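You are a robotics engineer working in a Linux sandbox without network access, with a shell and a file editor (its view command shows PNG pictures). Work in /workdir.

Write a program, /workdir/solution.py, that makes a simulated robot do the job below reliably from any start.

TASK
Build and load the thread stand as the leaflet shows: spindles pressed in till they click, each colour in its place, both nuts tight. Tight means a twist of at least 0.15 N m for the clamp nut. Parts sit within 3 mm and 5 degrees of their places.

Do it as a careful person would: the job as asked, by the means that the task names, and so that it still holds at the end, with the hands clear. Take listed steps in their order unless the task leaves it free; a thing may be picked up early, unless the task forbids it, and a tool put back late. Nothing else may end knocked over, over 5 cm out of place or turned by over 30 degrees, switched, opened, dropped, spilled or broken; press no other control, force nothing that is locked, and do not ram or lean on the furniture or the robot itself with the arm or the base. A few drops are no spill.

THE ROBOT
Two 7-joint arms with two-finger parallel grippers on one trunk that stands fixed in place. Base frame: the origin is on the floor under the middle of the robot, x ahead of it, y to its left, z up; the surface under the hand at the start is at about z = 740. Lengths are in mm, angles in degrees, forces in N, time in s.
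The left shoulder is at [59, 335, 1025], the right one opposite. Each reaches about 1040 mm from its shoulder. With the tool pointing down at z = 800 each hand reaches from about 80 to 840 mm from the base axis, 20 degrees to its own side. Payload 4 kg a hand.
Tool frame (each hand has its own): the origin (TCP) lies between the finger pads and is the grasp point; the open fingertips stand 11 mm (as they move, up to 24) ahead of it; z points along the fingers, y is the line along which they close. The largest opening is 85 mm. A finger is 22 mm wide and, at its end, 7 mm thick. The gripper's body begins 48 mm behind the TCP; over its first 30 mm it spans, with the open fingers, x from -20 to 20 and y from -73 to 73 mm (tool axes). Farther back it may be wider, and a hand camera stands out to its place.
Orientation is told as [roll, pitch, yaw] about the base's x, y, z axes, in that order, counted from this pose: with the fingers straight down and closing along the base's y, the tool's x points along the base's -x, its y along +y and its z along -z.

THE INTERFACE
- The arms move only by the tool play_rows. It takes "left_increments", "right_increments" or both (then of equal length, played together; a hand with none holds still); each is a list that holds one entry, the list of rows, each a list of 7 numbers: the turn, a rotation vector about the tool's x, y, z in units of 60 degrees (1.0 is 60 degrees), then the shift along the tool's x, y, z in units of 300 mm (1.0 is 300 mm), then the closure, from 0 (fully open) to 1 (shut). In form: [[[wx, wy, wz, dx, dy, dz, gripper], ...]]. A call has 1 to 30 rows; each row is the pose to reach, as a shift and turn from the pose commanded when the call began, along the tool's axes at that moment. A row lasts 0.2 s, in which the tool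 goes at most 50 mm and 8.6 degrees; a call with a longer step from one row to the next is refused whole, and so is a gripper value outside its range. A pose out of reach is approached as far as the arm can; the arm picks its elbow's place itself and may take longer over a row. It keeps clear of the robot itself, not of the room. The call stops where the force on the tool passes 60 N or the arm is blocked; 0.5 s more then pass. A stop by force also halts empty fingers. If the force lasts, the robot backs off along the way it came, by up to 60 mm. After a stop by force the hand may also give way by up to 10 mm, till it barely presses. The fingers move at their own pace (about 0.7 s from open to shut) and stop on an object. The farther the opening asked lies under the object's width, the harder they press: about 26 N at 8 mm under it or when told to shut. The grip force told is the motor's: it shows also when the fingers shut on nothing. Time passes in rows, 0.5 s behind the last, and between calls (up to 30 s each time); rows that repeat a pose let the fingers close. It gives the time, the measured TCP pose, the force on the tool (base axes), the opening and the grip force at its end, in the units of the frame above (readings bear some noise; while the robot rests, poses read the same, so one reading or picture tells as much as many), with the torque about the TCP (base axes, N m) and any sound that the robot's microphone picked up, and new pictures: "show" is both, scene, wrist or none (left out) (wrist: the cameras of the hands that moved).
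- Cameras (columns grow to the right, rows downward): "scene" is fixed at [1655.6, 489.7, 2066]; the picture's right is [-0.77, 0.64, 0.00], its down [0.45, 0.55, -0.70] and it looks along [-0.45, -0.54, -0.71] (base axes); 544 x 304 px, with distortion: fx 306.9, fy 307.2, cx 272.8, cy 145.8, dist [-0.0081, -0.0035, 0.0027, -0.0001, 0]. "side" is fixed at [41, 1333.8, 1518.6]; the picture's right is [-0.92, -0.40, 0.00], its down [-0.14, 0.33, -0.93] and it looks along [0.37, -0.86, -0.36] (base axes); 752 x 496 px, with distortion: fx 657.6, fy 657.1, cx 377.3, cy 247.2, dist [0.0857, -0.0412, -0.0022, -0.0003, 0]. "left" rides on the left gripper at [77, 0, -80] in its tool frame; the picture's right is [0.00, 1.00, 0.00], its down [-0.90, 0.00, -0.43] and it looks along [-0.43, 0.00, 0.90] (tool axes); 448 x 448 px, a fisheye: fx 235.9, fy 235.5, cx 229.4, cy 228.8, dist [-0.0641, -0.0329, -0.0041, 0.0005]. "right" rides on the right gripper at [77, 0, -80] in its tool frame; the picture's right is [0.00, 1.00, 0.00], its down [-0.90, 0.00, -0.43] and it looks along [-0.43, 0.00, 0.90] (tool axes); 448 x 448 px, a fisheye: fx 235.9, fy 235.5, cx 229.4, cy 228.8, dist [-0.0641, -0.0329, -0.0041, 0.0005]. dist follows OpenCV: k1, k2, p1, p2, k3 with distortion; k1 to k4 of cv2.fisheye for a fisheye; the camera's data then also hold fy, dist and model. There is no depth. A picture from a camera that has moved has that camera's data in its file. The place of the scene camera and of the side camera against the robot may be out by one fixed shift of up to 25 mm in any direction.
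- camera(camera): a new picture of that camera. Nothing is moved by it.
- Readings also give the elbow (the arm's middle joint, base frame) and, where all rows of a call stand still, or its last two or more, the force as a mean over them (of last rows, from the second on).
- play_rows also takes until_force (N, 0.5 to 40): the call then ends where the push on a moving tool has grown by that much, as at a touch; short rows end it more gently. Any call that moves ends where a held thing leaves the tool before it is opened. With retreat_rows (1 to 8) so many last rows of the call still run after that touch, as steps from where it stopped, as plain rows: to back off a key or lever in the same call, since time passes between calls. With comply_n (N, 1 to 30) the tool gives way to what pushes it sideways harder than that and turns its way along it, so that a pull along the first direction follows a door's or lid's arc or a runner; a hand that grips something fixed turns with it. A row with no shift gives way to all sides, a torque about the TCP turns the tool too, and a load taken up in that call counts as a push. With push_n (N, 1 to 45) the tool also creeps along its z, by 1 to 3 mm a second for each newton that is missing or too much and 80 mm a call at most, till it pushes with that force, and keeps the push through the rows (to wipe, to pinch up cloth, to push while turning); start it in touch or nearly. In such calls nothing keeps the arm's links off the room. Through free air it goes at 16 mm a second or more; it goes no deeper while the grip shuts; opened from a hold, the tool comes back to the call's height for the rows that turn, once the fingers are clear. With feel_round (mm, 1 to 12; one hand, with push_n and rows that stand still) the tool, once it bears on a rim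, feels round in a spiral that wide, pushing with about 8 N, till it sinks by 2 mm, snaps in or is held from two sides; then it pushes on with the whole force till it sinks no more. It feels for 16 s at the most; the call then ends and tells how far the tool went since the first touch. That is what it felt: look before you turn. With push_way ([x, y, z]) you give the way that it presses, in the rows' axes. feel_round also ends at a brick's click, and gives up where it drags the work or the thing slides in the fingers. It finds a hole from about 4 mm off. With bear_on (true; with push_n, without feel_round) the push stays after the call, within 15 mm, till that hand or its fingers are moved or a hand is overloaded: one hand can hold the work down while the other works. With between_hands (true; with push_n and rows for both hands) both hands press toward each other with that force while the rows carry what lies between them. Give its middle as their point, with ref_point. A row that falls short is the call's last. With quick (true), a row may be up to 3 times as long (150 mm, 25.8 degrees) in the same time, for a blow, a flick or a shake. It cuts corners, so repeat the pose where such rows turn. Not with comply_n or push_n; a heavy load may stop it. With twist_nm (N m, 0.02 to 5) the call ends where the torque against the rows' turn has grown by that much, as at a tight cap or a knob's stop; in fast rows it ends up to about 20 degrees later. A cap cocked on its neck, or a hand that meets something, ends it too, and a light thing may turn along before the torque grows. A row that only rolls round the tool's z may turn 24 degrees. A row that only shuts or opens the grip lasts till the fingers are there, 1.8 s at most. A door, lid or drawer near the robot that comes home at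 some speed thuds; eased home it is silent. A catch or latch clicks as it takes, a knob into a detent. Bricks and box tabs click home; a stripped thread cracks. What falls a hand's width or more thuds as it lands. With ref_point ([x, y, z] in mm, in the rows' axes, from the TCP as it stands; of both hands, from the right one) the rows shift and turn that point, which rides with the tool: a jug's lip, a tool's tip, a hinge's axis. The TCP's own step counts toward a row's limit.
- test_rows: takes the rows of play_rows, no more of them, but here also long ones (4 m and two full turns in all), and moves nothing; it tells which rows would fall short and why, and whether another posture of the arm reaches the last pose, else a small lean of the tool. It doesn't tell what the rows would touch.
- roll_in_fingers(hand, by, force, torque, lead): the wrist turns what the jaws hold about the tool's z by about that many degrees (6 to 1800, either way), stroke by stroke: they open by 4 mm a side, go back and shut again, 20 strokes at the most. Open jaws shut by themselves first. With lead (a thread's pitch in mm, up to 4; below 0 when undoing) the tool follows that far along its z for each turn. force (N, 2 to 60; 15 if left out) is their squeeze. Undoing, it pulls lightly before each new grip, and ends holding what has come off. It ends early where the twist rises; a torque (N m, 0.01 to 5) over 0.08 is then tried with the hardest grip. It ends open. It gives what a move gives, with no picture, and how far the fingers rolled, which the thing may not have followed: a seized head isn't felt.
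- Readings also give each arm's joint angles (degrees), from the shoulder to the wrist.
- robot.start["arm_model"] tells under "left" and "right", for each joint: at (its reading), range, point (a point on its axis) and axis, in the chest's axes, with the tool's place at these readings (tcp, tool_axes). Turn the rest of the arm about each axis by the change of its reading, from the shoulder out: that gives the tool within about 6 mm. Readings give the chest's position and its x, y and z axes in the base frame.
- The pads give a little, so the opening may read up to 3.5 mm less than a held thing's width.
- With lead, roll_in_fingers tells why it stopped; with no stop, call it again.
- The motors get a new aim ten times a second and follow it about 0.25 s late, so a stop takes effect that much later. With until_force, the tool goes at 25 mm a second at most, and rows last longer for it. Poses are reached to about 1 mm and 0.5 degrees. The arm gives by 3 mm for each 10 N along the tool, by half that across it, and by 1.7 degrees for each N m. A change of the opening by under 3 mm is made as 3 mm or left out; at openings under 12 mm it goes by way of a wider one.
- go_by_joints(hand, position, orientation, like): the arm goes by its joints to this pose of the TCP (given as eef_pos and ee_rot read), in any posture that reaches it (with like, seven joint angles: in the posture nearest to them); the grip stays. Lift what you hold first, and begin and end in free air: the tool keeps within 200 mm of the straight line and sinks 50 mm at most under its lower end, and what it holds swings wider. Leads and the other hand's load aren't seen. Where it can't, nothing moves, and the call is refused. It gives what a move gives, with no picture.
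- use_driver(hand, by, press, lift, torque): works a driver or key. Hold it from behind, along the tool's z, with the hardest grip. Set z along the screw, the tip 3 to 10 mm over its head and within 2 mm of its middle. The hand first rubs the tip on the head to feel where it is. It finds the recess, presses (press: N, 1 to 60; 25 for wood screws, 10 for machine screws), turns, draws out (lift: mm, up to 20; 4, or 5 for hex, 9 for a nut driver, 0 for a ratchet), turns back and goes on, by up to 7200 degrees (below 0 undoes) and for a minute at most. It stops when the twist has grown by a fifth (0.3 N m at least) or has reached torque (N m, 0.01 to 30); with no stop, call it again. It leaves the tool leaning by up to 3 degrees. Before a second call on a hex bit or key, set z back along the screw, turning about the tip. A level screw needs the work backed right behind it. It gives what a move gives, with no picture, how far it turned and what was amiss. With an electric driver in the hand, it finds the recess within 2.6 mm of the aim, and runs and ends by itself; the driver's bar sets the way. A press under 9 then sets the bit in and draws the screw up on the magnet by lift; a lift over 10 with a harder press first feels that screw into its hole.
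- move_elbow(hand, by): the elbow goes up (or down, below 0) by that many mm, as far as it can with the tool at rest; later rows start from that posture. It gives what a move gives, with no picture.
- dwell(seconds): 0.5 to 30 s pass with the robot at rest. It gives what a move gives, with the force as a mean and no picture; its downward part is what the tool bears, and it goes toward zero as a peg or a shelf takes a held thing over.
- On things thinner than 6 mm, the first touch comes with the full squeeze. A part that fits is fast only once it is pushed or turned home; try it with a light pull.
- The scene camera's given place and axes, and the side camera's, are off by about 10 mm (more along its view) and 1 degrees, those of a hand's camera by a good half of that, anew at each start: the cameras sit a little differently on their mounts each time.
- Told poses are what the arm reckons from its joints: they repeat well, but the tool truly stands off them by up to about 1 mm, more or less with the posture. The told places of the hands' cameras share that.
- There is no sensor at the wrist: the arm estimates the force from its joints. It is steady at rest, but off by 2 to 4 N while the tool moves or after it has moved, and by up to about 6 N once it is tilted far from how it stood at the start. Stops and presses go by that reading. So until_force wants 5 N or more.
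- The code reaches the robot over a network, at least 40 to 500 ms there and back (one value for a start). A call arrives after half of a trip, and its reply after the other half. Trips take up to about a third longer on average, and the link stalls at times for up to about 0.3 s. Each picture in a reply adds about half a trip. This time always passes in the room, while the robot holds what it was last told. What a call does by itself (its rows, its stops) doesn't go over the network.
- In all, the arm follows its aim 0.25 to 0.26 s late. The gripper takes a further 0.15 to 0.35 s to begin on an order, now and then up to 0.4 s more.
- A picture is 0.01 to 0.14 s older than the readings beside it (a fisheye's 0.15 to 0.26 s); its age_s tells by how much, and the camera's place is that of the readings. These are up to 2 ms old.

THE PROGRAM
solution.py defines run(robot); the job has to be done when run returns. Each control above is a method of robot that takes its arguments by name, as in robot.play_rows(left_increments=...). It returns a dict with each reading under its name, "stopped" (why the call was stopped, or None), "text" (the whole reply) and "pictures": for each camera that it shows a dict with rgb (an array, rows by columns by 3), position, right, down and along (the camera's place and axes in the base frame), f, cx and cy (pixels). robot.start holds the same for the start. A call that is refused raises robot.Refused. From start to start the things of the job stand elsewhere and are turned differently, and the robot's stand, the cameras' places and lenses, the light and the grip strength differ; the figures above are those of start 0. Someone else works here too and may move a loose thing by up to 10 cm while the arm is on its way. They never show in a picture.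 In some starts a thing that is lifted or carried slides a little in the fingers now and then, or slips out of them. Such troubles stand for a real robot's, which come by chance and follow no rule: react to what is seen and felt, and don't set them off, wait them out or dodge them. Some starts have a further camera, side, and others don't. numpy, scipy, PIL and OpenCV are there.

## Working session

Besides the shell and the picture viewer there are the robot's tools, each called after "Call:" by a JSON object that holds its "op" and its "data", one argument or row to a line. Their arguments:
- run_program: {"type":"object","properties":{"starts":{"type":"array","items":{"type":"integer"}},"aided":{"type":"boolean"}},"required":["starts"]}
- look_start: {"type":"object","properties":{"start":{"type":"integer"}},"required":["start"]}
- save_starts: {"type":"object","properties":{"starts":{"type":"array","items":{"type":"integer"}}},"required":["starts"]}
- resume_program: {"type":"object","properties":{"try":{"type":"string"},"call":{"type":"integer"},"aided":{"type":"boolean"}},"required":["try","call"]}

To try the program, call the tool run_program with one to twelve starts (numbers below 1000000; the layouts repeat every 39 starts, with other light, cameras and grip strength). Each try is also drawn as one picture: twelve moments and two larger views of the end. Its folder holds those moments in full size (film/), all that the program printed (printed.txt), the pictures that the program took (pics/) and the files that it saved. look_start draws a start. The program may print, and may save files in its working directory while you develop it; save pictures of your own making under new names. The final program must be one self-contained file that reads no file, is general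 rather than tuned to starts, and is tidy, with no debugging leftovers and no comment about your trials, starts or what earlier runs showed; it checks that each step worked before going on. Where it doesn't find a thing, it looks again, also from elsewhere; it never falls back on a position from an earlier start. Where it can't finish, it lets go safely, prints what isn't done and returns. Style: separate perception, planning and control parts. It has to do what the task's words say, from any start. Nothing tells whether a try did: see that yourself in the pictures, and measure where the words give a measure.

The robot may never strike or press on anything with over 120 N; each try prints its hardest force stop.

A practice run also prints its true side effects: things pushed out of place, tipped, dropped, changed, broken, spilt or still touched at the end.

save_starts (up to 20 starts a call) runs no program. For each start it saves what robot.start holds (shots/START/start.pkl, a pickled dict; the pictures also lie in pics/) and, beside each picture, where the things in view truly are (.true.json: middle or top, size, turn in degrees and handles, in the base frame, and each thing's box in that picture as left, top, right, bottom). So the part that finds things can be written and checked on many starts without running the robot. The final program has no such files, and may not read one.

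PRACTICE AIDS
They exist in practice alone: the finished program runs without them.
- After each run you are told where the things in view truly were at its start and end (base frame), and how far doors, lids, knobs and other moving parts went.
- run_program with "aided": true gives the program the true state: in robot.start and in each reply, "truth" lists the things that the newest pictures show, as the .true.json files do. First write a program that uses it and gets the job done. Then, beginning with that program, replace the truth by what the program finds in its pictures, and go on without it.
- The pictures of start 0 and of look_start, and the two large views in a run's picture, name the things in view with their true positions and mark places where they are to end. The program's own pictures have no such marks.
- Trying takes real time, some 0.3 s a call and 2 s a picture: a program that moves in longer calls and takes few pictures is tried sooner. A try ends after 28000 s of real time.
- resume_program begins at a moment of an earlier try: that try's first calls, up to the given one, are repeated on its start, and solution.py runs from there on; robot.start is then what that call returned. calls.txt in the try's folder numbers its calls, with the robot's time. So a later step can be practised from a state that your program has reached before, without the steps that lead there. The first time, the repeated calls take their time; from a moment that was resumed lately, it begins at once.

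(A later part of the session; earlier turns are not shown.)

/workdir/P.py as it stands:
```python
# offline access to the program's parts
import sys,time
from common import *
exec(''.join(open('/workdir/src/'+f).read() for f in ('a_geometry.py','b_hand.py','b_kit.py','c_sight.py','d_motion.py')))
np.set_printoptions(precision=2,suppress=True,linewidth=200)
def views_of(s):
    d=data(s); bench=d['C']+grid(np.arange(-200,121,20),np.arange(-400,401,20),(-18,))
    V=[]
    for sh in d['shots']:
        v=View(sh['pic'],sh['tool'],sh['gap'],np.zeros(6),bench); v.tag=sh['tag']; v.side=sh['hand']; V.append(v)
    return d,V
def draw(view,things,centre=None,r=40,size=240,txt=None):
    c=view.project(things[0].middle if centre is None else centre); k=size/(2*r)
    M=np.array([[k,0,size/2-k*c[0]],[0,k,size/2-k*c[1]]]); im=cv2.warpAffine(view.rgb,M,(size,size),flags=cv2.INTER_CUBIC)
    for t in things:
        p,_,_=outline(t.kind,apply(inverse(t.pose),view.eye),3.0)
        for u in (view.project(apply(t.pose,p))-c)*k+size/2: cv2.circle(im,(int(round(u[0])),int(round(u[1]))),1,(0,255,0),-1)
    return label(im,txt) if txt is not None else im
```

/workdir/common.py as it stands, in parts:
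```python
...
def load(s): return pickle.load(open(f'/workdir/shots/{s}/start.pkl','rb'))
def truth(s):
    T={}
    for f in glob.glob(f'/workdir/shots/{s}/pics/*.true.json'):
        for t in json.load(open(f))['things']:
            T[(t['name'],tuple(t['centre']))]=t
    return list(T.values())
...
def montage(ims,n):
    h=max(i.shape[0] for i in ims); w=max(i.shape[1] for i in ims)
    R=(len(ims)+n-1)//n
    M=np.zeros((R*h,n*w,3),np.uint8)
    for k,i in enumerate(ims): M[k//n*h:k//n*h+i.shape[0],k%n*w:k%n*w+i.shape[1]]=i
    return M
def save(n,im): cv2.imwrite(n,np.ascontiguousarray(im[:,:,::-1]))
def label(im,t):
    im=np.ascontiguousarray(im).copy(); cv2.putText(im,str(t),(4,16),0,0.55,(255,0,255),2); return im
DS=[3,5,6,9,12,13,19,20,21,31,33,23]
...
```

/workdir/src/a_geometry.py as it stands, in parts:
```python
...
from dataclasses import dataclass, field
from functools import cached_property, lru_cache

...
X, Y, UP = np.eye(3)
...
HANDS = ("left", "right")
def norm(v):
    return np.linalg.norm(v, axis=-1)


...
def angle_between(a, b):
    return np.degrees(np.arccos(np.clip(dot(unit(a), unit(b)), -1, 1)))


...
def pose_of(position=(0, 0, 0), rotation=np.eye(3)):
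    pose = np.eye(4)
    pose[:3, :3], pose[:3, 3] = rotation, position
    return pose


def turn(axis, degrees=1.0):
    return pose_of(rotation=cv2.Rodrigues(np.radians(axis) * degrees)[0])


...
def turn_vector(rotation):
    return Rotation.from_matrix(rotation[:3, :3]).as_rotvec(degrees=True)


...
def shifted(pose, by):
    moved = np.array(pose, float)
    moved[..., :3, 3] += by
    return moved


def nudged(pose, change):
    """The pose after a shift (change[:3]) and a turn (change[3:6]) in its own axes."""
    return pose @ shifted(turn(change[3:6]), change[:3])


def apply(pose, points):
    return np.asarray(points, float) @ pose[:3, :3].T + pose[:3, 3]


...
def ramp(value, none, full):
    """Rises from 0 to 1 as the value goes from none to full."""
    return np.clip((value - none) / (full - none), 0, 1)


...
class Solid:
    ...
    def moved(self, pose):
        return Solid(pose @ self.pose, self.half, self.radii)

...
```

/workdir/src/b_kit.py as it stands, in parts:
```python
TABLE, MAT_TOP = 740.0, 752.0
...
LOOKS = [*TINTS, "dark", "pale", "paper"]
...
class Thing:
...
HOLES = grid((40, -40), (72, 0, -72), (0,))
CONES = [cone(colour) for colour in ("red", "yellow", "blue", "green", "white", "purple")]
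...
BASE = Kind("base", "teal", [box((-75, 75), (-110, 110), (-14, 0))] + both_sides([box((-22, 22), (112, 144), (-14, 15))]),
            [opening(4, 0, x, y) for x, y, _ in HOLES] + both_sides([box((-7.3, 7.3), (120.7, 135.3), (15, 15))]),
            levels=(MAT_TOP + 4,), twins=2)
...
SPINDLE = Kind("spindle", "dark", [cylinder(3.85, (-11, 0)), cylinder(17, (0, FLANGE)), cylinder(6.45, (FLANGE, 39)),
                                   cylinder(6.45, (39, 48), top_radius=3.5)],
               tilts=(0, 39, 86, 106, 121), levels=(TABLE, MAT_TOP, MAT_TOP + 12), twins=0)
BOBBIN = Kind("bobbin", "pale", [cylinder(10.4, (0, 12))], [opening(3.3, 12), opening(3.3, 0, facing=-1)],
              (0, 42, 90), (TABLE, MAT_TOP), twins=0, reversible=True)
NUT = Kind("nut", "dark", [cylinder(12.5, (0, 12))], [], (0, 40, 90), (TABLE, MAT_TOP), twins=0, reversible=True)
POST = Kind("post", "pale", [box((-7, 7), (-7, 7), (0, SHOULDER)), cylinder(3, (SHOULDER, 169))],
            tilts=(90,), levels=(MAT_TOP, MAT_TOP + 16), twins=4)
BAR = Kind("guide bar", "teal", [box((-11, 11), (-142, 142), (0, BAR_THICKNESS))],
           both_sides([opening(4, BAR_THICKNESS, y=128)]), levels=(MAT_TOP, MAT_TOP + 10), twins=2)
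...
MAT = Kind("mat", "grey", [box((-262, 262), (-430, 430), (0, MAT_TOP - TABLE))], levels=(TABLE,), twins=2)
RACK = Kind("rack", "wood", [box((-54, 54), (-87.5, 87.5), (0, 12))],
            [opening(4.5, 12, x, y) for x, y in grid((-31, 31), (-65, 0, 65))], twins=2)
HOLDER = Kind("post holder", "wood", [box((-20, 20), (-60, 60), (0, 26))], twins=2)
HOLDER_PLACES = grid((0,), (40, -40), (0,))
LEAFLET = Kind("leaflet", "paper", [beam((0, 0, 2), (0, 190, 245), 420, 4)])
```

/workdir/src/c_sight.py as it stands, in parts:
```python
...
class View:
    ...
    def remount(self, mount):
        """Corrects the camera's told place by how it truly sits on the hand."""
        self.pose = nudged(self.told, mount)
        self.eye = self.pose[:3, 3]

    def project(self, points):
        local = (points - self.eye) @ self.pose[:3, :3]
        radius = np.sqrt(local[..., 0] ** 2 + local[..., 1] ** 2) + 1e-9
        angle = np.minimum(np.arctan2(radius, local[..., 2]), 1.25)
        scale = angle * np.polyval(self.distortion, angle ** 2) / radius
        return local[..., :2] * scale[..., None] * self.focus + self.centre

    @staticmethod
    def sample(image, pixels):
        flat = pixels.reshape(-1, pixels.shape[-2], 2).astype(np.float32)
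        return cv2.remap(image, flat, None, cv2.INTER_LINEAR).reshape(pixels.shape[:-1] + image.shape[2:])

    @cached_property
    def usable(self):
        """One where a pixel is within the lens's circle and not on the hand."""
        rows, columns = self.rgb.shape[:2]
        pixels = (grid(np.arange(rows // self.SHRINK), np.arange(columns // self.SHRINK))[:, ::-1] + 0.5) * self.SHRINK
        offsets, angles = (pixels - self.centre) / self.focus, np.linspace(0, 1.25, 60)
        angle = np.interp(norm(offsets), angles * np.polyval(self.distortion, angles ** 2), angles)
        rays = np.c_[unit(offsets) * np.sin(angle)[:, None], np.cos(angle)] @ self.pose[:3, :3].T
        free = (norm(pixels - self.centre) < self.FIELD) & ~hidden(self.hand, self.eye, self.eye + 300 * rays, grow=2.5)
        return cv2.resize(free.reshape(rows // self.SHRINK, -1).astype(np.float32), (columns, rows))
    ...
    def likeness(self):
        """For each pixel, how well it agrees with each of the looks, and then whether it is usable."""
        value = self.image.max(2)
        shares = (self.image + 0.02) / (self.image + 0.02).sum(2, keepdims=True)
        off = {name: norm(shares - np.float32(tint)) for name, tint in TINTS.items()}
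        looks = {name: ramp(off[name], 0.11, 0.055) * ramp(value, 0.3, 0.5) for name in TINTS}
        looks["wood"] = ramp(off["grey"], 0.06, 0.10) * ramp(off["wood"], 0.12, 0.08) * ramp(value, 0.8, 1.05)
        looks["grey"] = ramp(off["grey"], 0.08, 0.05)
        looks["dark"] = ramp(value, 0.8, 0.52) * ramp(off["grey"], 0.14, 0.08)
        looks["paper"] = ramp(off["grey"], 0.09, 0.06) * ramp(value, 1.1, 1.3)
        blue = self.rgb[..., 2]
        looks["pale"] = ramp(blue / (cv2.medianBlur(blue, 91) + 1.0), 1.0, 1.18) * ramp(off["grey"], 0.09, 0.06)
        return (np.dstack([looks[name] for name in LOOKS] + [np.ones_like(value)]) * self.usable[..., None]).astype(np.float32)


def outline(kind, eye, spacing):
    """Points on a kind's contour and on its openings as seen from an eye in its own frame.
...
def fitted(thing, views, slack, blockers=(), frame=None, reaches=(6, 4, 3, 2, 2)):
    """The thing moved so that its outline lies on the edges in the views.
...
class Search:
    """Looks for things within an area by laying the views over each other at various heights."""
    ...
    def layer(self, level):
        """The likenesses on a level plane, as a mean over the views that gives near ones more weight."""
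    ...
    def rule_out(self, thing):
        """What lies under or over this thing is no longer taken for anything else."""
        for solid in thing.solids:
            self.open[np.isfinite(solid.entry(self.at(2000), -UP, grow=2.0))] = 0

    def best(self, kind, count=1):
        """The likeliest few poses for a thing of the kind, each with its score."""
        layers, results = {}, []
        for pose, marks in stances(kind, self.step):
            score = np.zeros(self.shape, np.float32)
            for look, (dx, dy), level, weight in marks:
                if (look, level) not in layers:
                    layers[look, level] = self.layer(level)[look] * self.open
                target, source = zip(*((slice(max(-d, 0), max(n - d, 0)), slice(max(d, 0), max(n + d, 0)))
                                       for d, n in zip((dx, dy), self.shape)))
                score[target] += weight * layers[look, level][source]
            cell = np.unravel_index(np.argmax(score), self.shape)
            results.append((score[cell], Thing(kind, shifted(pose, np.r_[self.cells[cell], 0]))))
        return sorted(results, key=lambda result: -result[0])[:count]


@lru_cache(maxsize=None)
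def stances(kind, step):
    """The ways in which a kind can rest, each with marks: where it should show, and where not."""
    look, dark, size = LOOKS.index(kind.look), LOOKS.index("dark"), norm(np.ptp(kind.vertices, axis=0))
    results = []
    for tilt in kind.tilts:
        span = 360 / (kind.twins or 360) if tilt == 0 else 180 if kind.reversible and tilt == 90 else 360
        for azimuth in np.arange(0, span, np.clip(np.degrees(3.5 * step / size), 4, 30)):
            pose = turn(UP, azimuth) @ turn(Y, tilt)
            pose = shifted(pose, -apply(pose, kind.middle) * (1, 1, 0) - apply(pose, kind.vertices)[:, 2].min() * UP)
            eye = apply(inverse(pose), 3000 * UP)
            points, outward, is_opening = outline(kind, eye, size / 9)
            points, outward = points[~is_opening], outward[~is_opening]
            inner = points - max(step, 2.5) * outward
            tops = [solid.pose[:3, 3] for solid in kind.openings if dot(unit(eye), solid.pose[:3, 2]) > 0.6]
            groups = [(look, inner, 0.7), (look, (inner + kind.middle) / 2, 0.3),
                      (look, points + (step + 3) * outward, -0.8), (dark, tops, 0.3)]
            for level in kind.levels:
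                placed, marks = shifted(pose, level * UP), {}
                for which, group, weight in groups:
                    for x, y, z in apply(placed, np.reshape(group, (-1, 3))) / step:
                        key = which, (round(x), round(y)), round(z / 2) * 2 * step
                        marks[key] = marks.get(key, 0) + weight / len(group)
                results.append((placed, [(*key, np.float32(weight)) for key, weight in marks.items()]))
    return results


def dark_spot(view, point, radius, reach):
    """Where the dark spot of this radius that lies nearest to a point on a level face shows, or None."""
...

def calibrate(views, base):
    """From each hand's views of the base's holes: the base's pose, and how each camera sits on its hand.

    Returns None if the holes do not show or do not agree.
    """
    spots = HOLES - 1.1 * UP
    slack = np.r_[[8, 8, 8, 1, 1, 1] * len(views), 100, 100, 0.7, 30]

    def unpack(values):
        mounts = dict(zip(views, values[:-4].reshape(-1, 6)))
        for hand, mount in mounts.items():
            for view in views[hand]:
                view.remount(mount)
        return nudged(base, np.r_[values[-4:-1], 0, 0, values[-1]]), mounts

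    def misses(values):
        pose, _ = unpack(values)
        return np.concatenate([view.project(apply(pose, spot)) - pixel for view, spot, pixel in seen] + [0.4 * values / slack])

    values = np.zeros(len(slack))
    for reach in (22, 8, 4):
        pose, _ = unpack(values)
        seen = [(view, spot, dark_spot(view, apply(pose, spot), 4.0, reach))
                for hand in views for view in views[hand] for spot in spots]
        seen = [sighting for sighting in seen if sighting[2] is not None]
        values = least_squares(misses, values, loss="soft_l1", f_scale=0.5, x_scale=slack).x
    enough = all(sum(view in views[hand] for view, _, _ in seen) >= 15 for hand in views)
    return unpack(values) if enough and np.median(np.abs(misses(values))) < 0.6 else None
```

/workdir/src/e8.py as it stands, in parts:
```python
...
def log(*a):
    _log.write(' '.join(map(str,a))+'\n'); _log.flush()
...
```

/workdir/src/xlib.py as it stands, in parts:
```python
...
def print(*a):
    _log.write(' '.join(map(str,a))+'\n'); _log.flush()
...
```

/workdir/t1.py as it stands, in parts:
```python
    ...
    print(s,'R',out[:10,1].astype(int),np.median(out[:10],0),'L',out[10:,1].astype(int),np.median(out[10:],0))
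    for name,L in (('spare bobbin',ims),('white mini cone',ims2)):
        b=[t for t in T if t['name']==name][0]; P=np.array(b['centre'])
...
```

```bash
cd /workdir && cat > t5.py <<'E'
from P import *
out={}
for s in DS:
    d,V=views_of(s); t=time.time()
    r=calibrate({h:[v for v in V if v.side==h] for h in HANDS},pose_of(d['C']+[4,-3,0])@turn(UP,2))
    print(s,round(time.time()-t,1),r and (r[0][:3,3]-d['C'],turn_vector(r[0])[2].round(2),r[1]), np.round(d['start']['chest axes'][0][1]*57.3,2)); out[s]=r
    for h in HANDS:
        q=calibrate({h:[v for v in V if v.side==h]},pose_of(d['C']+[4,-3,0])@turn(UP,2))
        print('     ',h,q and (q[0][:3,3]-d['C'],turn_vector(q[0])[2].round(2),q[1][h]))
pickle.dump(out,open('cal12b.pkl','wb'))
E
python3 t5.py | sed 's/array//g; s/np.float64//g'
```

```text
3 1.6 (([ 0.1 , -0.62,  0.22]), (0.1), {'left': ([ 1.24,  2.35, -7.77, -0.08, -0.35, -0.14]), 'right': ([ -1.37,  -5.29, -14.02,   0.15,   0.45,   0.24])}) 0.0
      left (([-0.08, -0.48, -0.24]), (-0.04), ([ 0.83,  2.88, -7.13,  0.08, -0.29,  0.02]))
      right (([ 0.11, -0.81,  0.86]), (0.12), ([ -0.76,  -4.68, -14.33,   0.22,   0.35,   0.19]))
5 1.6 (([ 0.57, -0.15,  0.14]), (0.04), {'left': ([ 0.6 , -0.29,  0.97, -0.05, -0.1 ,  0.4 ]), 'right': ([ -0.49,   2.01, -17.22,   0.03,   0.1 ,  -0.11])}) 0.02
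      left (([ 0.38, -0.25, -0.24]), (-0.02), ([ 0.88, -0.14,  1.33,  0.02, -0.14,  0.43]))
      right (([ 0.79, -0.04,  0.35]), (0.0), ([ -0.71,   1.6 , -17.59,  -0.06,   0.15,  -0.04]))
6 1.6 (([-0.17,  1.05,  0.12]), (-0.02), {'left': ([ 0.59,  1.38, -2.4 ,  0.03,  0.31, -0.47]), 'right': ([ 2.07,  0.55, -6.63, -0.23,  0.54, -0.31])}) 0.02
      left (([0.11, 0.68, 0.01]), (0.01), ([ 1.2 ,  0.31, -2.78, -0.17,  0.18, -0.58]))
      right (([-0.5 ,  1.42,  0.2 ]), (0.12), ([ 1.64,  1.16, -6.86, -0.1 ,  0.62, -0.39]))
9 2.0 (([0.59, 0.3 , 0.65]), (-0.0), {'left': ([ 0.49, -2.88,  5.99, -0.19,  0.05,  0.36]), 'right': ([ 4.48,  2.04, -4.43, -0.67,  0.41, -0.32])}) 0.0
      left (([ 0.44, -0.3 , -0.06]), (-0.11), ([ 2.06, -3.22,  6.21, -0.17, -0.26,  0.3 ]))
      right (([0.67, 0.93, 0.97]), (0.05), ([ 3.51,  1.86, -5.29, -0.71,  0.6 , -0.25]))
12 1.8 (([-0.37,  0.18, -0.55]), (-0.17), {'left': ([ 7.81, -1.57, -4.53,  0.51, -1.12,  0.75]), 'right': ([ -7.38,  -5.49, -11.4 ,  -0.83,   0.35,   0.99])}) 0.02
      left (([ 0.15,  0.78, -0.43]), (0.05), ([ 6.17, -2.65, -4.97,  0.18, -0.8 ,  0.73]))
      right (([-1.32, -0.65,  0.64]), (0.09), ([ -5.09,  -0.96, -10.94,  -0.01,  -0.07,   0.52]))
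13 1.7 (([-0.02,  0.51, -0.04]), (-0.11), {'left': ([-0.82,  2.45, -3.56, -0.2 ,  0.63,  0.1 ]), 'right': ([ 2.1 , -0.45,  9.38, -0.64,  0.57,  0.28])}) 0.0
      left (([0.68, 0.3 , 0.08]), (0.0), ([-0.23,  0.29, -4.54, -0.71,  0.45, -0.09]))
      right (([-0.83,  0.62,  0.12]), (0.14), ([ 2.04,  1.45,  9.71, -0.23,  0.57,  0.06]))
19 1.8 (([ 0.61, -0.33,  0.28]), (0.09), {'left': ([  0.74,   2.01, -15.09,  -0.06,   0.55,  -0.08]), 'right': ([ 1.59,  2.06, -1.28, -0.81,  0.25,  0.38])}) 0.02
      left (([ 0.32, -0.44, -0.09]), (-0.01), ([  1.07,   2.54, -14.62,   0.09,   0.51,  -0.02]))
      right (([ 0.98, -0.22,  0.36]), (0.01), ([ 1.25,  0.93, -1.77, -1.06,  0.32,  0.51]))
20 1.6 (([1.02, 0.83, 0.23]), (0.15), {'left': ([-1.33, -1.08, -4.77, -0.39,  0.33,  0.36]), 'right': ([-3.14, -1.93,  3.94, -0.31,  0.67,  0.07])}) 0.02
      left (([ 0.83,  0.24, -0.4 ]), (0.08), ([ 0.84, -0.99, -4.22, -0.25, -0.11,  0.23]))
      right (([1.09, 1.2 , 0.44]), (0.16), ([-3.77, -2.11,  3.52, -0.34,  0.79,  0.13]))
21 1.7 (([0.9 , 0.11, 0.03]), (0.22), {'left': ([ 4.75,  0.46, -0.62, -0.45,  0.1 , -0.02]), 'right': ([5.32, 0.45, 8.5 , 0.25, 0.95, 0.49])}) 0.02
      left (([ 0.57, -0.04, -0.48]), (0.11), ([ 5.56,  1.48,  0.22, -0.13, -0.06,  0.  ]))
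      right (([1.2 , 0.16, 0.16]), (0.09), ([ 5.34, -0.34,  8.04,  0.04,  0.93,  0.59]))
31 1.6 (([1.2 , 0.52, 0.21]), (0.14), {'left': ([ 1.72,  0.49, -0.16, -0.1 , -0.41,  0.09]), 'right': ([-2.81,  3.78,  2.58,  0.32,  0.35,  0.29])}) 0.02
      left (([ 0.72,  0.57, -0.28]), (0.2), ([ 1.58,  2.13,  0.98,  0.36, -0.26,  0.05]))
      right (([1.46, 0.39, 0.51]), (0.06), ([-2.46,  3.47,  2.25,  0.22,  0.29,  0.33]))
33 1.5 (([1.09, 0.4 , 0.69]), (0.1), {'left': ([-2.22, -4.49, -6.69,  0.33,  0.24,  0.05]), 'right': ([ 1.21,  8.43,  3.75,  0.29,  0.01, -0.16])}) 0.02
      left (([ 0.87, -0.23, -0.79]), (0.03), ([-0.94, -5.17, -5.99,  0.32,  0.03,  0.02]))
      right (([1.44, 0.92, 1.41]), (-0.05), ([-0.05,  7.16,  2.38, -0.07,  0.24,  0.12]))
23 1.7 (([-0.94,  0.36, -0.51]), (0.06), {'left': ([-2.56, -2.45, -1.38, -0.73,  0.15,  0.69]), 'right': ([-4.41, -2.28, -4.33,  0.08,  0.12, -0.85])}) 0.02
      left (([-0.98,  0.53, -0.65]), (0.02), ([-2.9 , -2.22, -1.1 , -0.68,  0.22,  0.75]))
      right (([-1.07,  0.1 ,  0.18]), (0.09), ([-3.84, -1.17, -4.51,  0.25,  0.02, -0.91]))
```

```bash
cd /workdir && python3 - <<'E'
p='src/c_sight.py'; s=open(p).read()
i=s.index('def calibrate(')
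s=s[:i]+'''def calibrate(views, base):
    """From one hand's views of the base's holes: the base's pose, and how the camera sits on the hand.

    Returns None if the holes do not show or do not agree.
    """
    spots = HOLES - 1.1 * UP
    slack = np.array([8, 8, 8, 1, 1, 1, 100, 100, 0.8, 30])

    def unpack(values):
        for view in views:
            view.remount(values[:6])
        return nudged(base, np.r_[values[6:9], 0, 0, values[9]]), values[:6]

    def misses(values):
        pose, _ = unpack(values)
        return np.concatenate([view.project(apply(pose, spot)) - pixel for view, spot, pixel in seen] + [0.4 * values / slack])

    values = np.zeros(len(slack))
    for reach in (22, 8, 4):
        pose, _ = unpack(values)
        seen = [(view, spot, dark_spot(view, apply(pose, spot), 4.0, reach)) for view in views for spot in spots]
        seen = [sighting for sighting in seen if sighting[2] is not None]
        values = least_squares(misses, values, loss="soft_l1", f_scale=0.5, x_scale=slack).x
    return unpack(values) if len(seen) >= 18 and np.median(np.abs(misses(values))) < 0.5 else None
'''
open(p,'w').write(s)
E
cat >> P.py <<'E'
def calibrated(s):
    d,V=views_of(s); f=f'/workdir/tmp/cal{s}.pkl'
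    try: M=pickle.load(open(f,'rb'))
    except OSError:
        M={h:calibrate([v for v in V if v.side==h],pose_of(d['C'])) for h in HANDS}; pickle.dump(M,open(f,'wb'))
    for v in V: v.remount(M[v.side][1])
    return d,V,M
E
cat > t6.py <<'E'
from P import *
FLAT=(8,8,0.3,0.05,0.05,3)
for s in DS[:int(sys.argv[1])]:
    d,V,M=calibrated(s); C=d['C']; t=time.time()
    for v in V: v.likeness
    print(s,'likeness',round(time.time()-t,1))
    S=Search(V,C+[60,0,0],(340,620),6.0)
    for kind in (BASE,MAT,RACK,HOLDER,BAR,LEAFLET):
        t=time.time(); r=S.best(kind,2); th=r[0][1]; f=fitted(th,V,FLAT)
        print('  ',kind.name,len(stances(kind,6.0)),round(time.time()-t,1),round(r[0][0],2),th.pose[:3,3]-C,turn_vector(th.pose)[2].round(),'->',f.pose[:3,3]-C,turn_vector(f.pose)[2].round(2),round(f.support,2))
E
time python3 t6.py 3
```

```text
3 likeness 1.9
   base 45 1.0 0.7 [ 2. -2.  0.] 0.0 -> [-0.01 -0.57  0.04] 0.03 0.83
   mat 45 0.2 0.6 [ 50.  -2. -30.] 0.0 -> [ 47.4   -0.57 -29.95] 0.04 0.65
   rack 31 0.3 0.9 [ -46. -266.  -18.] 0.0 -> [ -48.99 -265.9   -17.1 ] 0.12 0.77
   post holder 20 0.1 0.82 [  62. -272.  -18.] 0.0 -> [  65.25 -271.03  -17.71] -0.01 0.58
   guide bar 86 0.3 0.71 [-148.  -20.   -8.] 0.0 -> [-154.66  -17.44   -7.88] -0.03 0.58
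   leaflet 90 1.2 0.48 [135.06 211.32 -18.77] -92.0 -> [131.94 207.99 -18.6 ] -89.88 0.7
5 likeness 1.7
   base 45 0.7 0.71 [2. 4. 0.] 0.0 -> [ 0.59 -0.11 -0.38] 0.01 0.83
   mat 45 0.2 0.61 [ 50.  -2. -30.] 0.0 -> [ 48.35   0.06 -29.97] 0.06 0.66
   rack 31 0.3 0.89 [ -46. -260.  -18.] 0.0 -> [ -48.5  -265.33  -17.38] 0.11 0.8
   post holder 20 0.1 0.8 [  62. -272.  -18.] 0.0 -> [  65.78 -270.4   -17.82] 0.22 0.64
   guide bar 86 0.2 0.78 [-148.   -8.   -8.] 0.0 -> [-152.78    0.08   -8.09] -0.01 0.76
   leaflet 90 1.1 0.47 [135.06 211.32 -18.77] -92.0 -> [132.18 209.11 -18.52] -89.94 0.71
6 likeness 1.7
   base 45 0.7 0.68 [2. 4. 0.] 0.0 -> [-0.22  0.91 -0.18] 0.05 0.83
   mat 45 0.2 0.58 [ 50.   4. -30.] 0.0 -> [ 46.63   0.88 -30.02] -0.03 0.64
   rack 31 0.3 0.65 [ -52. -260.  -18.] 0.0 -> [ -49.47 -263.87  -17.21] -0.01 0.84
   post holder 20 0.1 0.68 [  68. -266.  -18.] 0.0 -> [  64.9  -268.66  -17.88] 0.06 0.73
   guide bar 86 0.2 0.75 [-154.  -68.   -8.] 177.0 -> [-155.09  -66.3    -7.92] 180.0 0.48
   leaflet 90 1.1 0.48 [135.06 217.32 -18.77] -92.0 -> [132.44 216.36 -18.52] -90.0 0.73
real	0m18.725s
user	0m17.452s
sys	0m0.695s
```

```bash
cd /workdir && cat > t7.py <<'E'
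from P import *
rows=[]
for s in map(int,sys.argv[1:]):
    d,V,M=calibrated(s); C=d['C']
    S=Search(V,C+[-20,0,0],(260,600),2.5); L=S.layer(765.0); L2=S.layer(785.0)
    g=lambda n,L=L:L[LOOKS.index(n)][::-1,::-1]
    a=np.dstack([g('wood')*0.6+g('paper')*.4,g('teal'),g('teal')*.7+g('paper')*.4])
    b=np.dstack([g('dark'),g('dark')*.5+g('pale')*.5,g('pale')])
    c=sum(g(n,L2)[...,None]*np.array(k) for n,k in dict(red=(1,0,0),yellow=(1,1,0),green=(0,1,0),blue=(0,0.3,1),purple=(.8,0,1),pale=(.7,.7,.7)).items())
    rows+=[label((255*np.clip(i,0,1)).astype(np.uint8),s) for i in (a,b,c)]
save('v/a.png',montage(rows,3))
E
python3 t7.py 6 9 12 20 31 33
```

```text
(no output)
```

View /workdir/v/a.png

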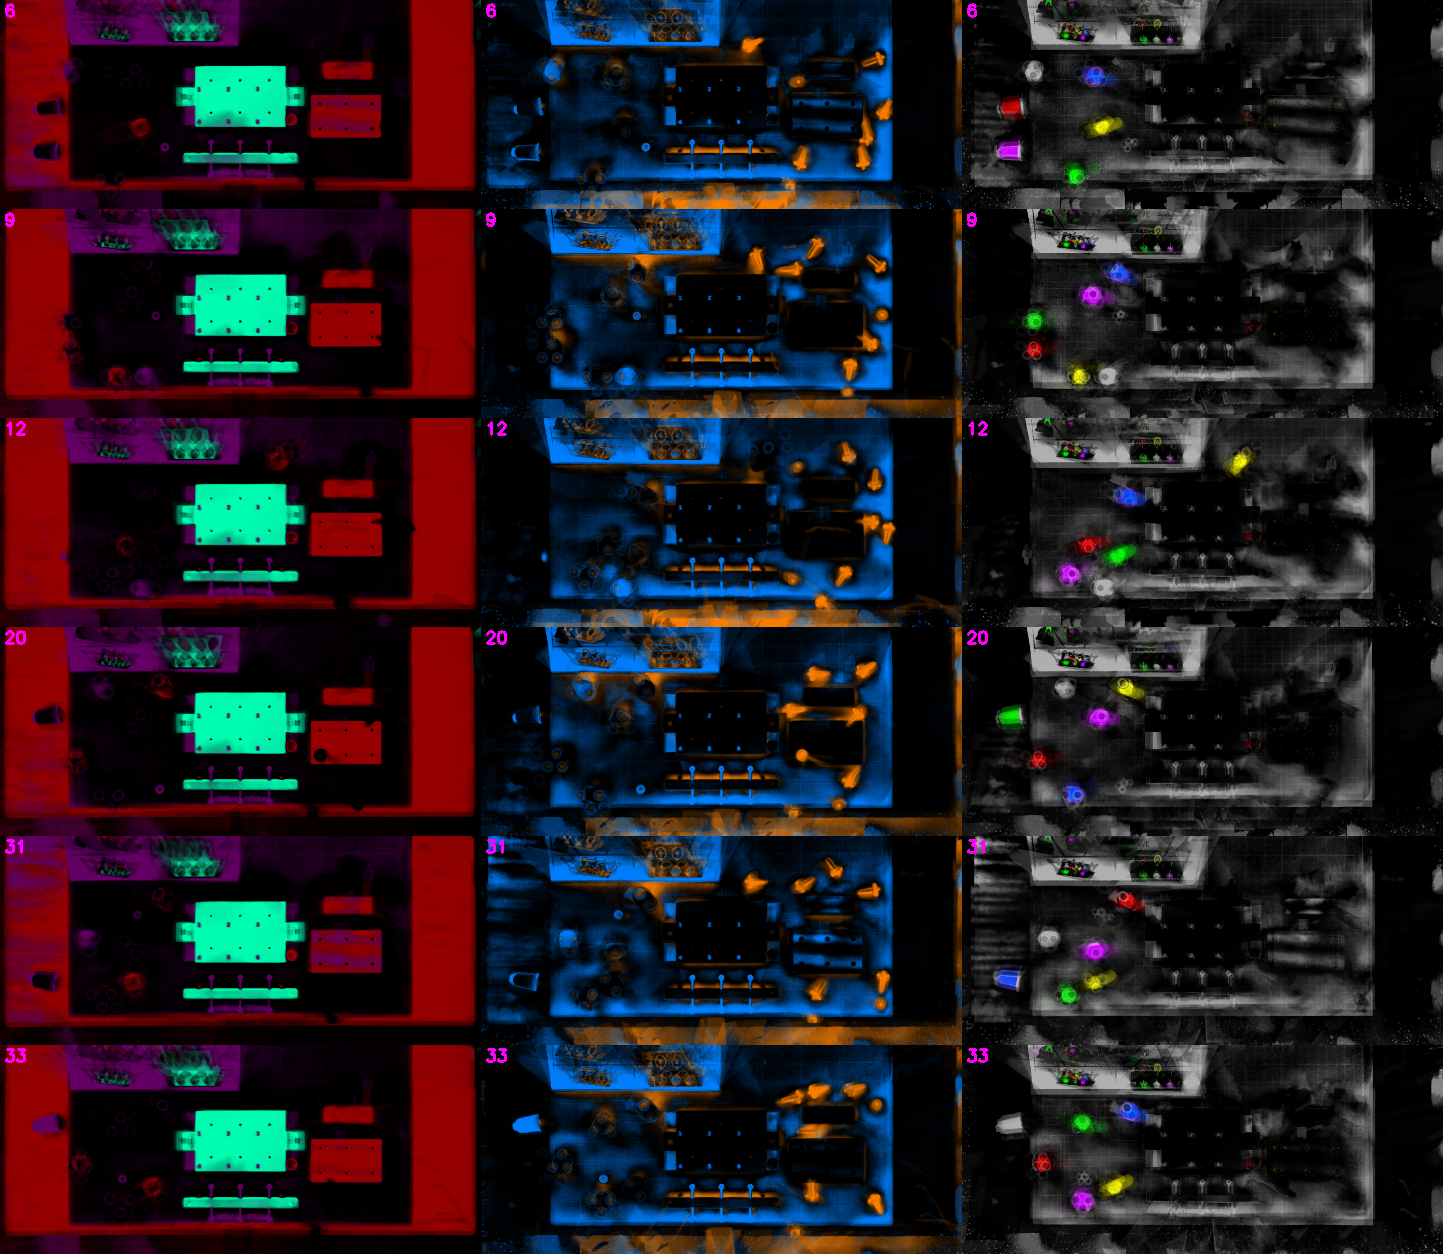

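```bash
cd /workdir && python3 - <<'E'
p='src/c_sight.py'; s=open(p).read()
s=s.replace('''        looks["dark"] = ramp(value, 0.8, 0.52) * ramp(off["grey"], 0.14, 0.08)
''','''        looks["dark"] = ramp(np.log(value + 0.02), -0.1, -1.1) * ramp(off["grey"], 0.14, 0.08)
''')
s=s.replace('''        blue = self.rgb[..., 2]
        looks["pale"] = ramp(blue / (cv2.medianBlur(blue, 91) + 1.0), 1.0, 1.18) * ramp(off["grey"], 0.09, 0.06)
''','''        looks["pale"] = ramp(value, 0.8, 1.5) * ramp(off["grey"], 0.08, 0.05)
''')
i=s.index('    def best(self'); j=s.index('@lru_cache(maxsize=None)\ndef stances')
s=s[:i]+'''    def scores(self, kind, corner, shape):
        """For each stance of the kind, how well it fits at each cell of a window."""
        margin, layers = int(norm(np.ptp(kind.vertices, axis=0)) / 2 / self.step) + 12, {}
        for pose, marks in stances(kind, self.step):
            score = np.zeros(shape, np.float32)
            for look, (dx, dy), level, weight in marks:
                if (look, level) not in layers:
                    layers[look, level] = np.pad(self.layer(level)[look] * self.open, margin)
                x, y = corner[0] + margin + dx, corner[1] + margin + dy
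                score += weight * layers[look, level][x:x + shape[0], y:y + shape[1]]
            yield pose, score

    def peaks(self, kind, count):
        """The cells where a thing of the kind is likeliest to be."""
        top = reduce(np.maximum, (score for _, score in self.scores(kind, (0, 0), self.shape))) * self.open
        cells = np.argwhere((top == ndimage.maximum_filter(top, 9)) & (top > max(0.3 * top.max(), 0.1)))
        return cells[np.argsort(-top[tuple(cells.T)])][:count]

    def guesses(self, kind, cell):
        """The likeliest few poses near a cell that differ in their axes, each with its score."""
        options, chosen = [], []
        for pose, score in self.scores(kind, cell - 4, (9, 9)):
            place = (cell - 4 + np.unravel_index(np.argmax(score), score.shape)) * self.step + self.low
            options.append((score.max(), Thing(kind, shifted(pose, np.r_[place, 0]))))
        for score, thing in sorted(options, key=lambda option: -option[0]):
            if all(angle_between(thing.pose[:3, 2], other.pose[:3, 2]) > 25 for _, other in chosen):
                chosen.append((score, thing))
        return [(score, thing) for score, thing in chosen[:4] if score > 0.6 * chosen[0][0]]

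    def find(self, kind, count, blockers):
        """Up to so many things of the kind, the surest first."""
        found, was_open = [], self.open.copy()
        slack = (8, 8, 6, 12, 12, 12) if len(kind.tilts) > 1 else (8, 8, 1, 0.1, 0.1, 3)
        for cell in self.peaks(kind, count + 5):
            near = [view for view in self.views if view.shows(np.r_[self.cells[tuple(cell)], MAT_TOP])]
            fits = [(score, fitted(guess, near, slack, blockers)) for score, guess in self.guesses(kind, cell) if near]
            if fits:
                score, thing = max(fits, key=lambda fit: fit[1].support + 0.3 * fit[0])
                thing.score = score
                found.append(thing)
                if thing.support > 0.55:
                    self.rule_out(thing)
        self.open = was_open
        return sorted(found, key=lambda thing: -thing.support - 0.3 * thing.score)


'''+s[j:]
s=s.replace('''    @cached_property
    def usable(self):''','''    def shows(self, point):
        return norm(point - self.eye) < 480 and self.sample(self.usable, self.project(point[None]))[0] > 0.9

    @cached_property
    def usable(self):''')
s=s.replace("np.clip(np.degrees(3.5 * step / size), 4, 30)","np.clip(np.degrees(7 * step / size), 2, 30) / (2 if size > 150 else 1)")
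s=s.replace("outline(kind, eye, size / 9)","outline(kind, eye, size / (9 if size < 150 else 25))")
open(p,'w').write(s)
E
sed -i 's/import cached_property, lru_cache/import cached_property, lru_cache, reduce/' src/a_geometry.py
cat > t6.py <<'E'
from P import *
def tr(T,kind):
    n={'spindle':'cone spindle','bobbin':'spare bobbin','nut':'clamp nut','guide bar':'thread guide bar'}.get(kind.name,kind.name.replace('cone','mini cone'))
    return [t for t in T if t['name']==n]
res={}
for s in map(int,sys.argv[1:]):
    d,V,M=calibrated(s); C=d['C']; t=time.time(); T=truth(s)
    S=Search(V,C+[60,0,0],(340,620),6.0); fix=[]
    for kind in (BASE,MAT,RACK,HOLDER,LEAFLET):
        fix.append(S.find(kind,-4,[])[0])
        if kind is BASE: S.rule_out(fix[-1])
    print(s,'fixtures',round(time.time()-t,1),[(f.pose[:2,3]-C[:2]).round(1).tolist() for f in fix]); t=time.time()
    S=Search(V,C+[10,0,0],(260,590),2.5); S.rule_out(fix[0]); S.rule_out(fix[4]); S.rule_out(fix[3])
    block=fix[3].solids+fix[4].solids+fix[0].solids+[b.moved(shifted(fix[3].pose,fix[3].pose[:3,:3]@p)) for p in HOLDER_PLACES for b in POST.solids]
    res[s]=[]
    for kind,n in [(BAR,1)]+[(c,1) for c in CONES if c.look!='pale']+[(CONES[4],1),(SPINDLE,6),(NUT,2),(BOBBIN,1)]:
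        F=S.find(kind,n,block); o=[]
        for k,f in enumerate(F[:n+2]):
            q=tr(T,kind); e=''
            if q:
                b=min(q,key=lambda t:norm(f.middle-t['centre'])); er=norm(f.middle-b['centre']); e='e%.1f t%+.0f'%(er,f.tilt-b['tilt']) if er<30 else 'FALSE'
            else: e=str((f.middle-C).round().astype(int).tolist())+' t%.0f'%f.tilt
            o.append(('|' if k==n else '')+'%.2f/%.2f %s'%(f.support,f.score,e))
        for f in F[:n]: S.rule_out(f); block+=f.solids; res[s].append((f.kind.name,f.pose,f.support))
        print('  ',kind.name[:7],'; '.join(o))
    print('   time',round(time.time()-t,1))
    pickle.dump(res[s],open(f'tmp/found{s}.pkl','wb'))
E
(python3 t6.py 3 5 > tmp/o1 2>&1 & python3 t6.py 6 9 > tmp/o2 2>&1; wait); cat tmp/o1 tmp/o2
```

```text
3 fixtures 5.8 [[-0.0, -0.6], [48.4, -190.8], [-48.8, -265.7], [65.2, -270.9], [131.4, 216.1]]
   guide b 0.71/0.73 e1.7 t+0; |0.22/0.28 FALSE; 0.19/0.24 FALSE
   red con 0.60/0.41 e4.9 t+1; |0.24/0.29 FALSE; 0.21/0.29 FALSE
   yellow  0.80/0.53 e1.1 t+0; |0.24/0.30 FALSE; 0.22/0.30 FALSE
   blue co 0.69/0.48 e1.1 t+2; |0.24/0.29 FALSE; 0.21/0.29 FALSE
   green c 0.65/0.45 e1.9 t+2; |0.24/0.29 FALSE; 0.21/0.29 FALSE
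   purple  0.65/0.54 e0.8 t+2; |0.24/0.29 FALSE; 0.21/0.29 FALSE
   white c 0.45/0.32 FALSE; |0.43/0.32 FALSE; 0.42/0.34 FALSE
   spindle 0.94/0.51 e0.9 t-0; 0.92/0.49 e0.4 t-1; 0.89/0.44 e1.0 t-1; 0.86/0.32 e0.6 t-0; 0.32/0.42 e17.0 t-78; 0.28/0.49 e17.0 t-79; |0.25/0.48 FALSE; 0.23/0.45 FALSE
   nut 0.93/0.51 [-197, -174, -11] t12; 0.88/0.57 [-223, -273, -16] t39; |0.27/0.53 [-242, 169, -6] t92; 0.23/0.54 [-242, 151, -6] t96
   bobbin 0.81/0.74 e1.6 t+2; |0.55/0.75 FALSE; 0.53/0.65 FALSE
   time 33.3
5 fixtures 4.5 [[0.6, -0.1], [49.8, -189.5], [-48.3, -265.3], [65.8, -270.3], [132.5, 215.2]]
   guide b 0.68/0.78 e0.6 t+0; |0.24/0.25 FALSE; 0.23/0.26 FALSE
   red con 0.73/0.48 e2.1 t+2; |0.29/0.29 FALSE; 0.22/0.30 FALSE
   yellow  0.88/0.53 e0.6 t+0; |0.31/0.30 FALSE; 0.22/0.30 FALSE
   blue co 0.73/0.48 e0.9 t+1; |0.29/0.29 FALSE; 0.22/0.30 FALSE
   green c 0.69/0.53 e2.9 t+2; |0.29/0.29 FALSE; 0.22/0.30 FALSE
   purple  0.75/0.61 e0.7 t+1; |0.29/0.29 FALSE; 0.22/0.30 FALSE
   white c 0.90/0.77 e1.1 t-0; |0.43/0.29 FALSE; 0.37/0.32 FALSE
   spindle 0.94/0.49 e0.5 t-1; 0.92/0.46 e1.0 t-1; 0.90/0.50 e1.6 t-0; 0.90/0.39 e0.8 t+0; 0.73/0.43 e1.2 t-2; 0.23/0.53 FALSE; |0.22/0.53 FALSE; 0.12/0.50 FALSE
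   nut 0.94/0.53 [33, -414, -10] t40; 0.94/0.49 [112, -357, -12] t2; |0.40/0.54 [-115, -195, -3] t39; 0.27/0.59 [-242, 197, -5] t91
   bobbin 0.55/0.76 FALSE; |0.55/0.65 FALSE; 0.47/0.55 FALSE
   time 30.3
6 fixtures 5.7 [[-0.3, 1.0], [48.6, -188.1], [-49.4, -263.7], [64.9, -268.6], [131.5, 219.0]]
   guide b 0.70/0.65 e2.2 t+0; |0.44/0.66 FALSE; 0.54/0.23 e18.4 t+0
   red con 0.74/0.39 e1.6 t+0; |0.24/0.29 FALSE; 0.24/0.29 FALSE
   yellow  0.83/0.53 e0.6 t+1; |0.24/0.30 FALSE; 0.21/0.30 FALSE
   blue co 0.69/0.47 e2.0 t+2; |0.24/0.29 FALSE; 0.24/0.29 FALSE
   green c 0.76/0.54 e2.2 t+3; |0.27/0.29 FALSE; 0.24/0.29 FALSE
   purple  0.83/0.54 e1.7 t+1; |0.24/0.29 FALSE; 0.24/0.29 FALSE
   white c 0.92/0.46 e0.9 t+0; |0.47/0.35 FALSE; 0.42/0.36 FALSE
   spindle 0.93/0.52 e1.0 t-1; 0.90/0.47 e1.1 t+0; 0.91/0.43 e0.3 t+1; 0.33/0.48 FALSE; 0.26/0.47 FALSE; 0.26/0.43 FALSE; |0.16/0.53 FALSE; 0.18/0.43 FALSE
   nut 0.83/0.50 [37, -193, -11] t1; 0.52/0.50 [97, -394, -11] t87; |0.41/0.44 [-109, -363, -5] t97; 0.35/0.49 [-171, -350, -8] t91
   bobbin 0.76/0.62 e0.8 t+1; |0.45/0.77 FALSE; 0.46/0.45 FALSE
   time 31.4
9 fixtures 4.3 [[0.6, 0.5], [48.9, -186.7], [-48.3, -264.1], [65.7, -269.4], [132.4, 215.3]]
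   guide b 0.71/0.83 e1.6 t+0; |0.20/0.26 FALSE; 0.20/0.27 FALSE
   red con 0.80/0.40 e1.6 t+1; |0.16/0.30 FALSE; 0.16/0.27 FALSE
   yellow  0.83/0.48 e0.8 t+0; |0.16/0.30 FALSE; 0.16/0.27 FALSE
   blue co 0.69/0.56 e2.8 t+2; |0.16/0.30 FALSE; 0.16/0.27 FALSE
   green c 0.77/0.49 e1.4 t+1; |0.16/0.30 FALSE; 0.16/0.27 FALSE
   purple  0.72/0.65 e1.4 t+1; |0.16/0.30 FALSE; 0.16/0.27 FALSE
   white c 0.92/0.53 e1.0 t+0; |0.46/0.31 FALSE; 0.46/0.31 FALSE
   spindle 0.96/0.50 e1.2 t-1; 0.94/0.39 e1.4 t-1; 0.90/0.44 e1.5 t-0; 0.89/0.42 e1.5 t+0; 0.89/0.34 e1.5 t-0; 0.86/0.39 e0.8 t-0; |0.23/0.36 FALSE; 0.15/0.29 FALSE
   nut 0.97/0.50 [-221, -315, -15] t49; 0.93/0.51 [-24, -402, -11] t33; |0.38/0.38 [81, -167, -5] t83; 0.32/0.45 [117, 200, -15] t47
   bobbin 0.74/0.62 e1.5 t+2; |0.50/0.83 FALSE; 0.56/0.56 FALSE
   time 32.8
```

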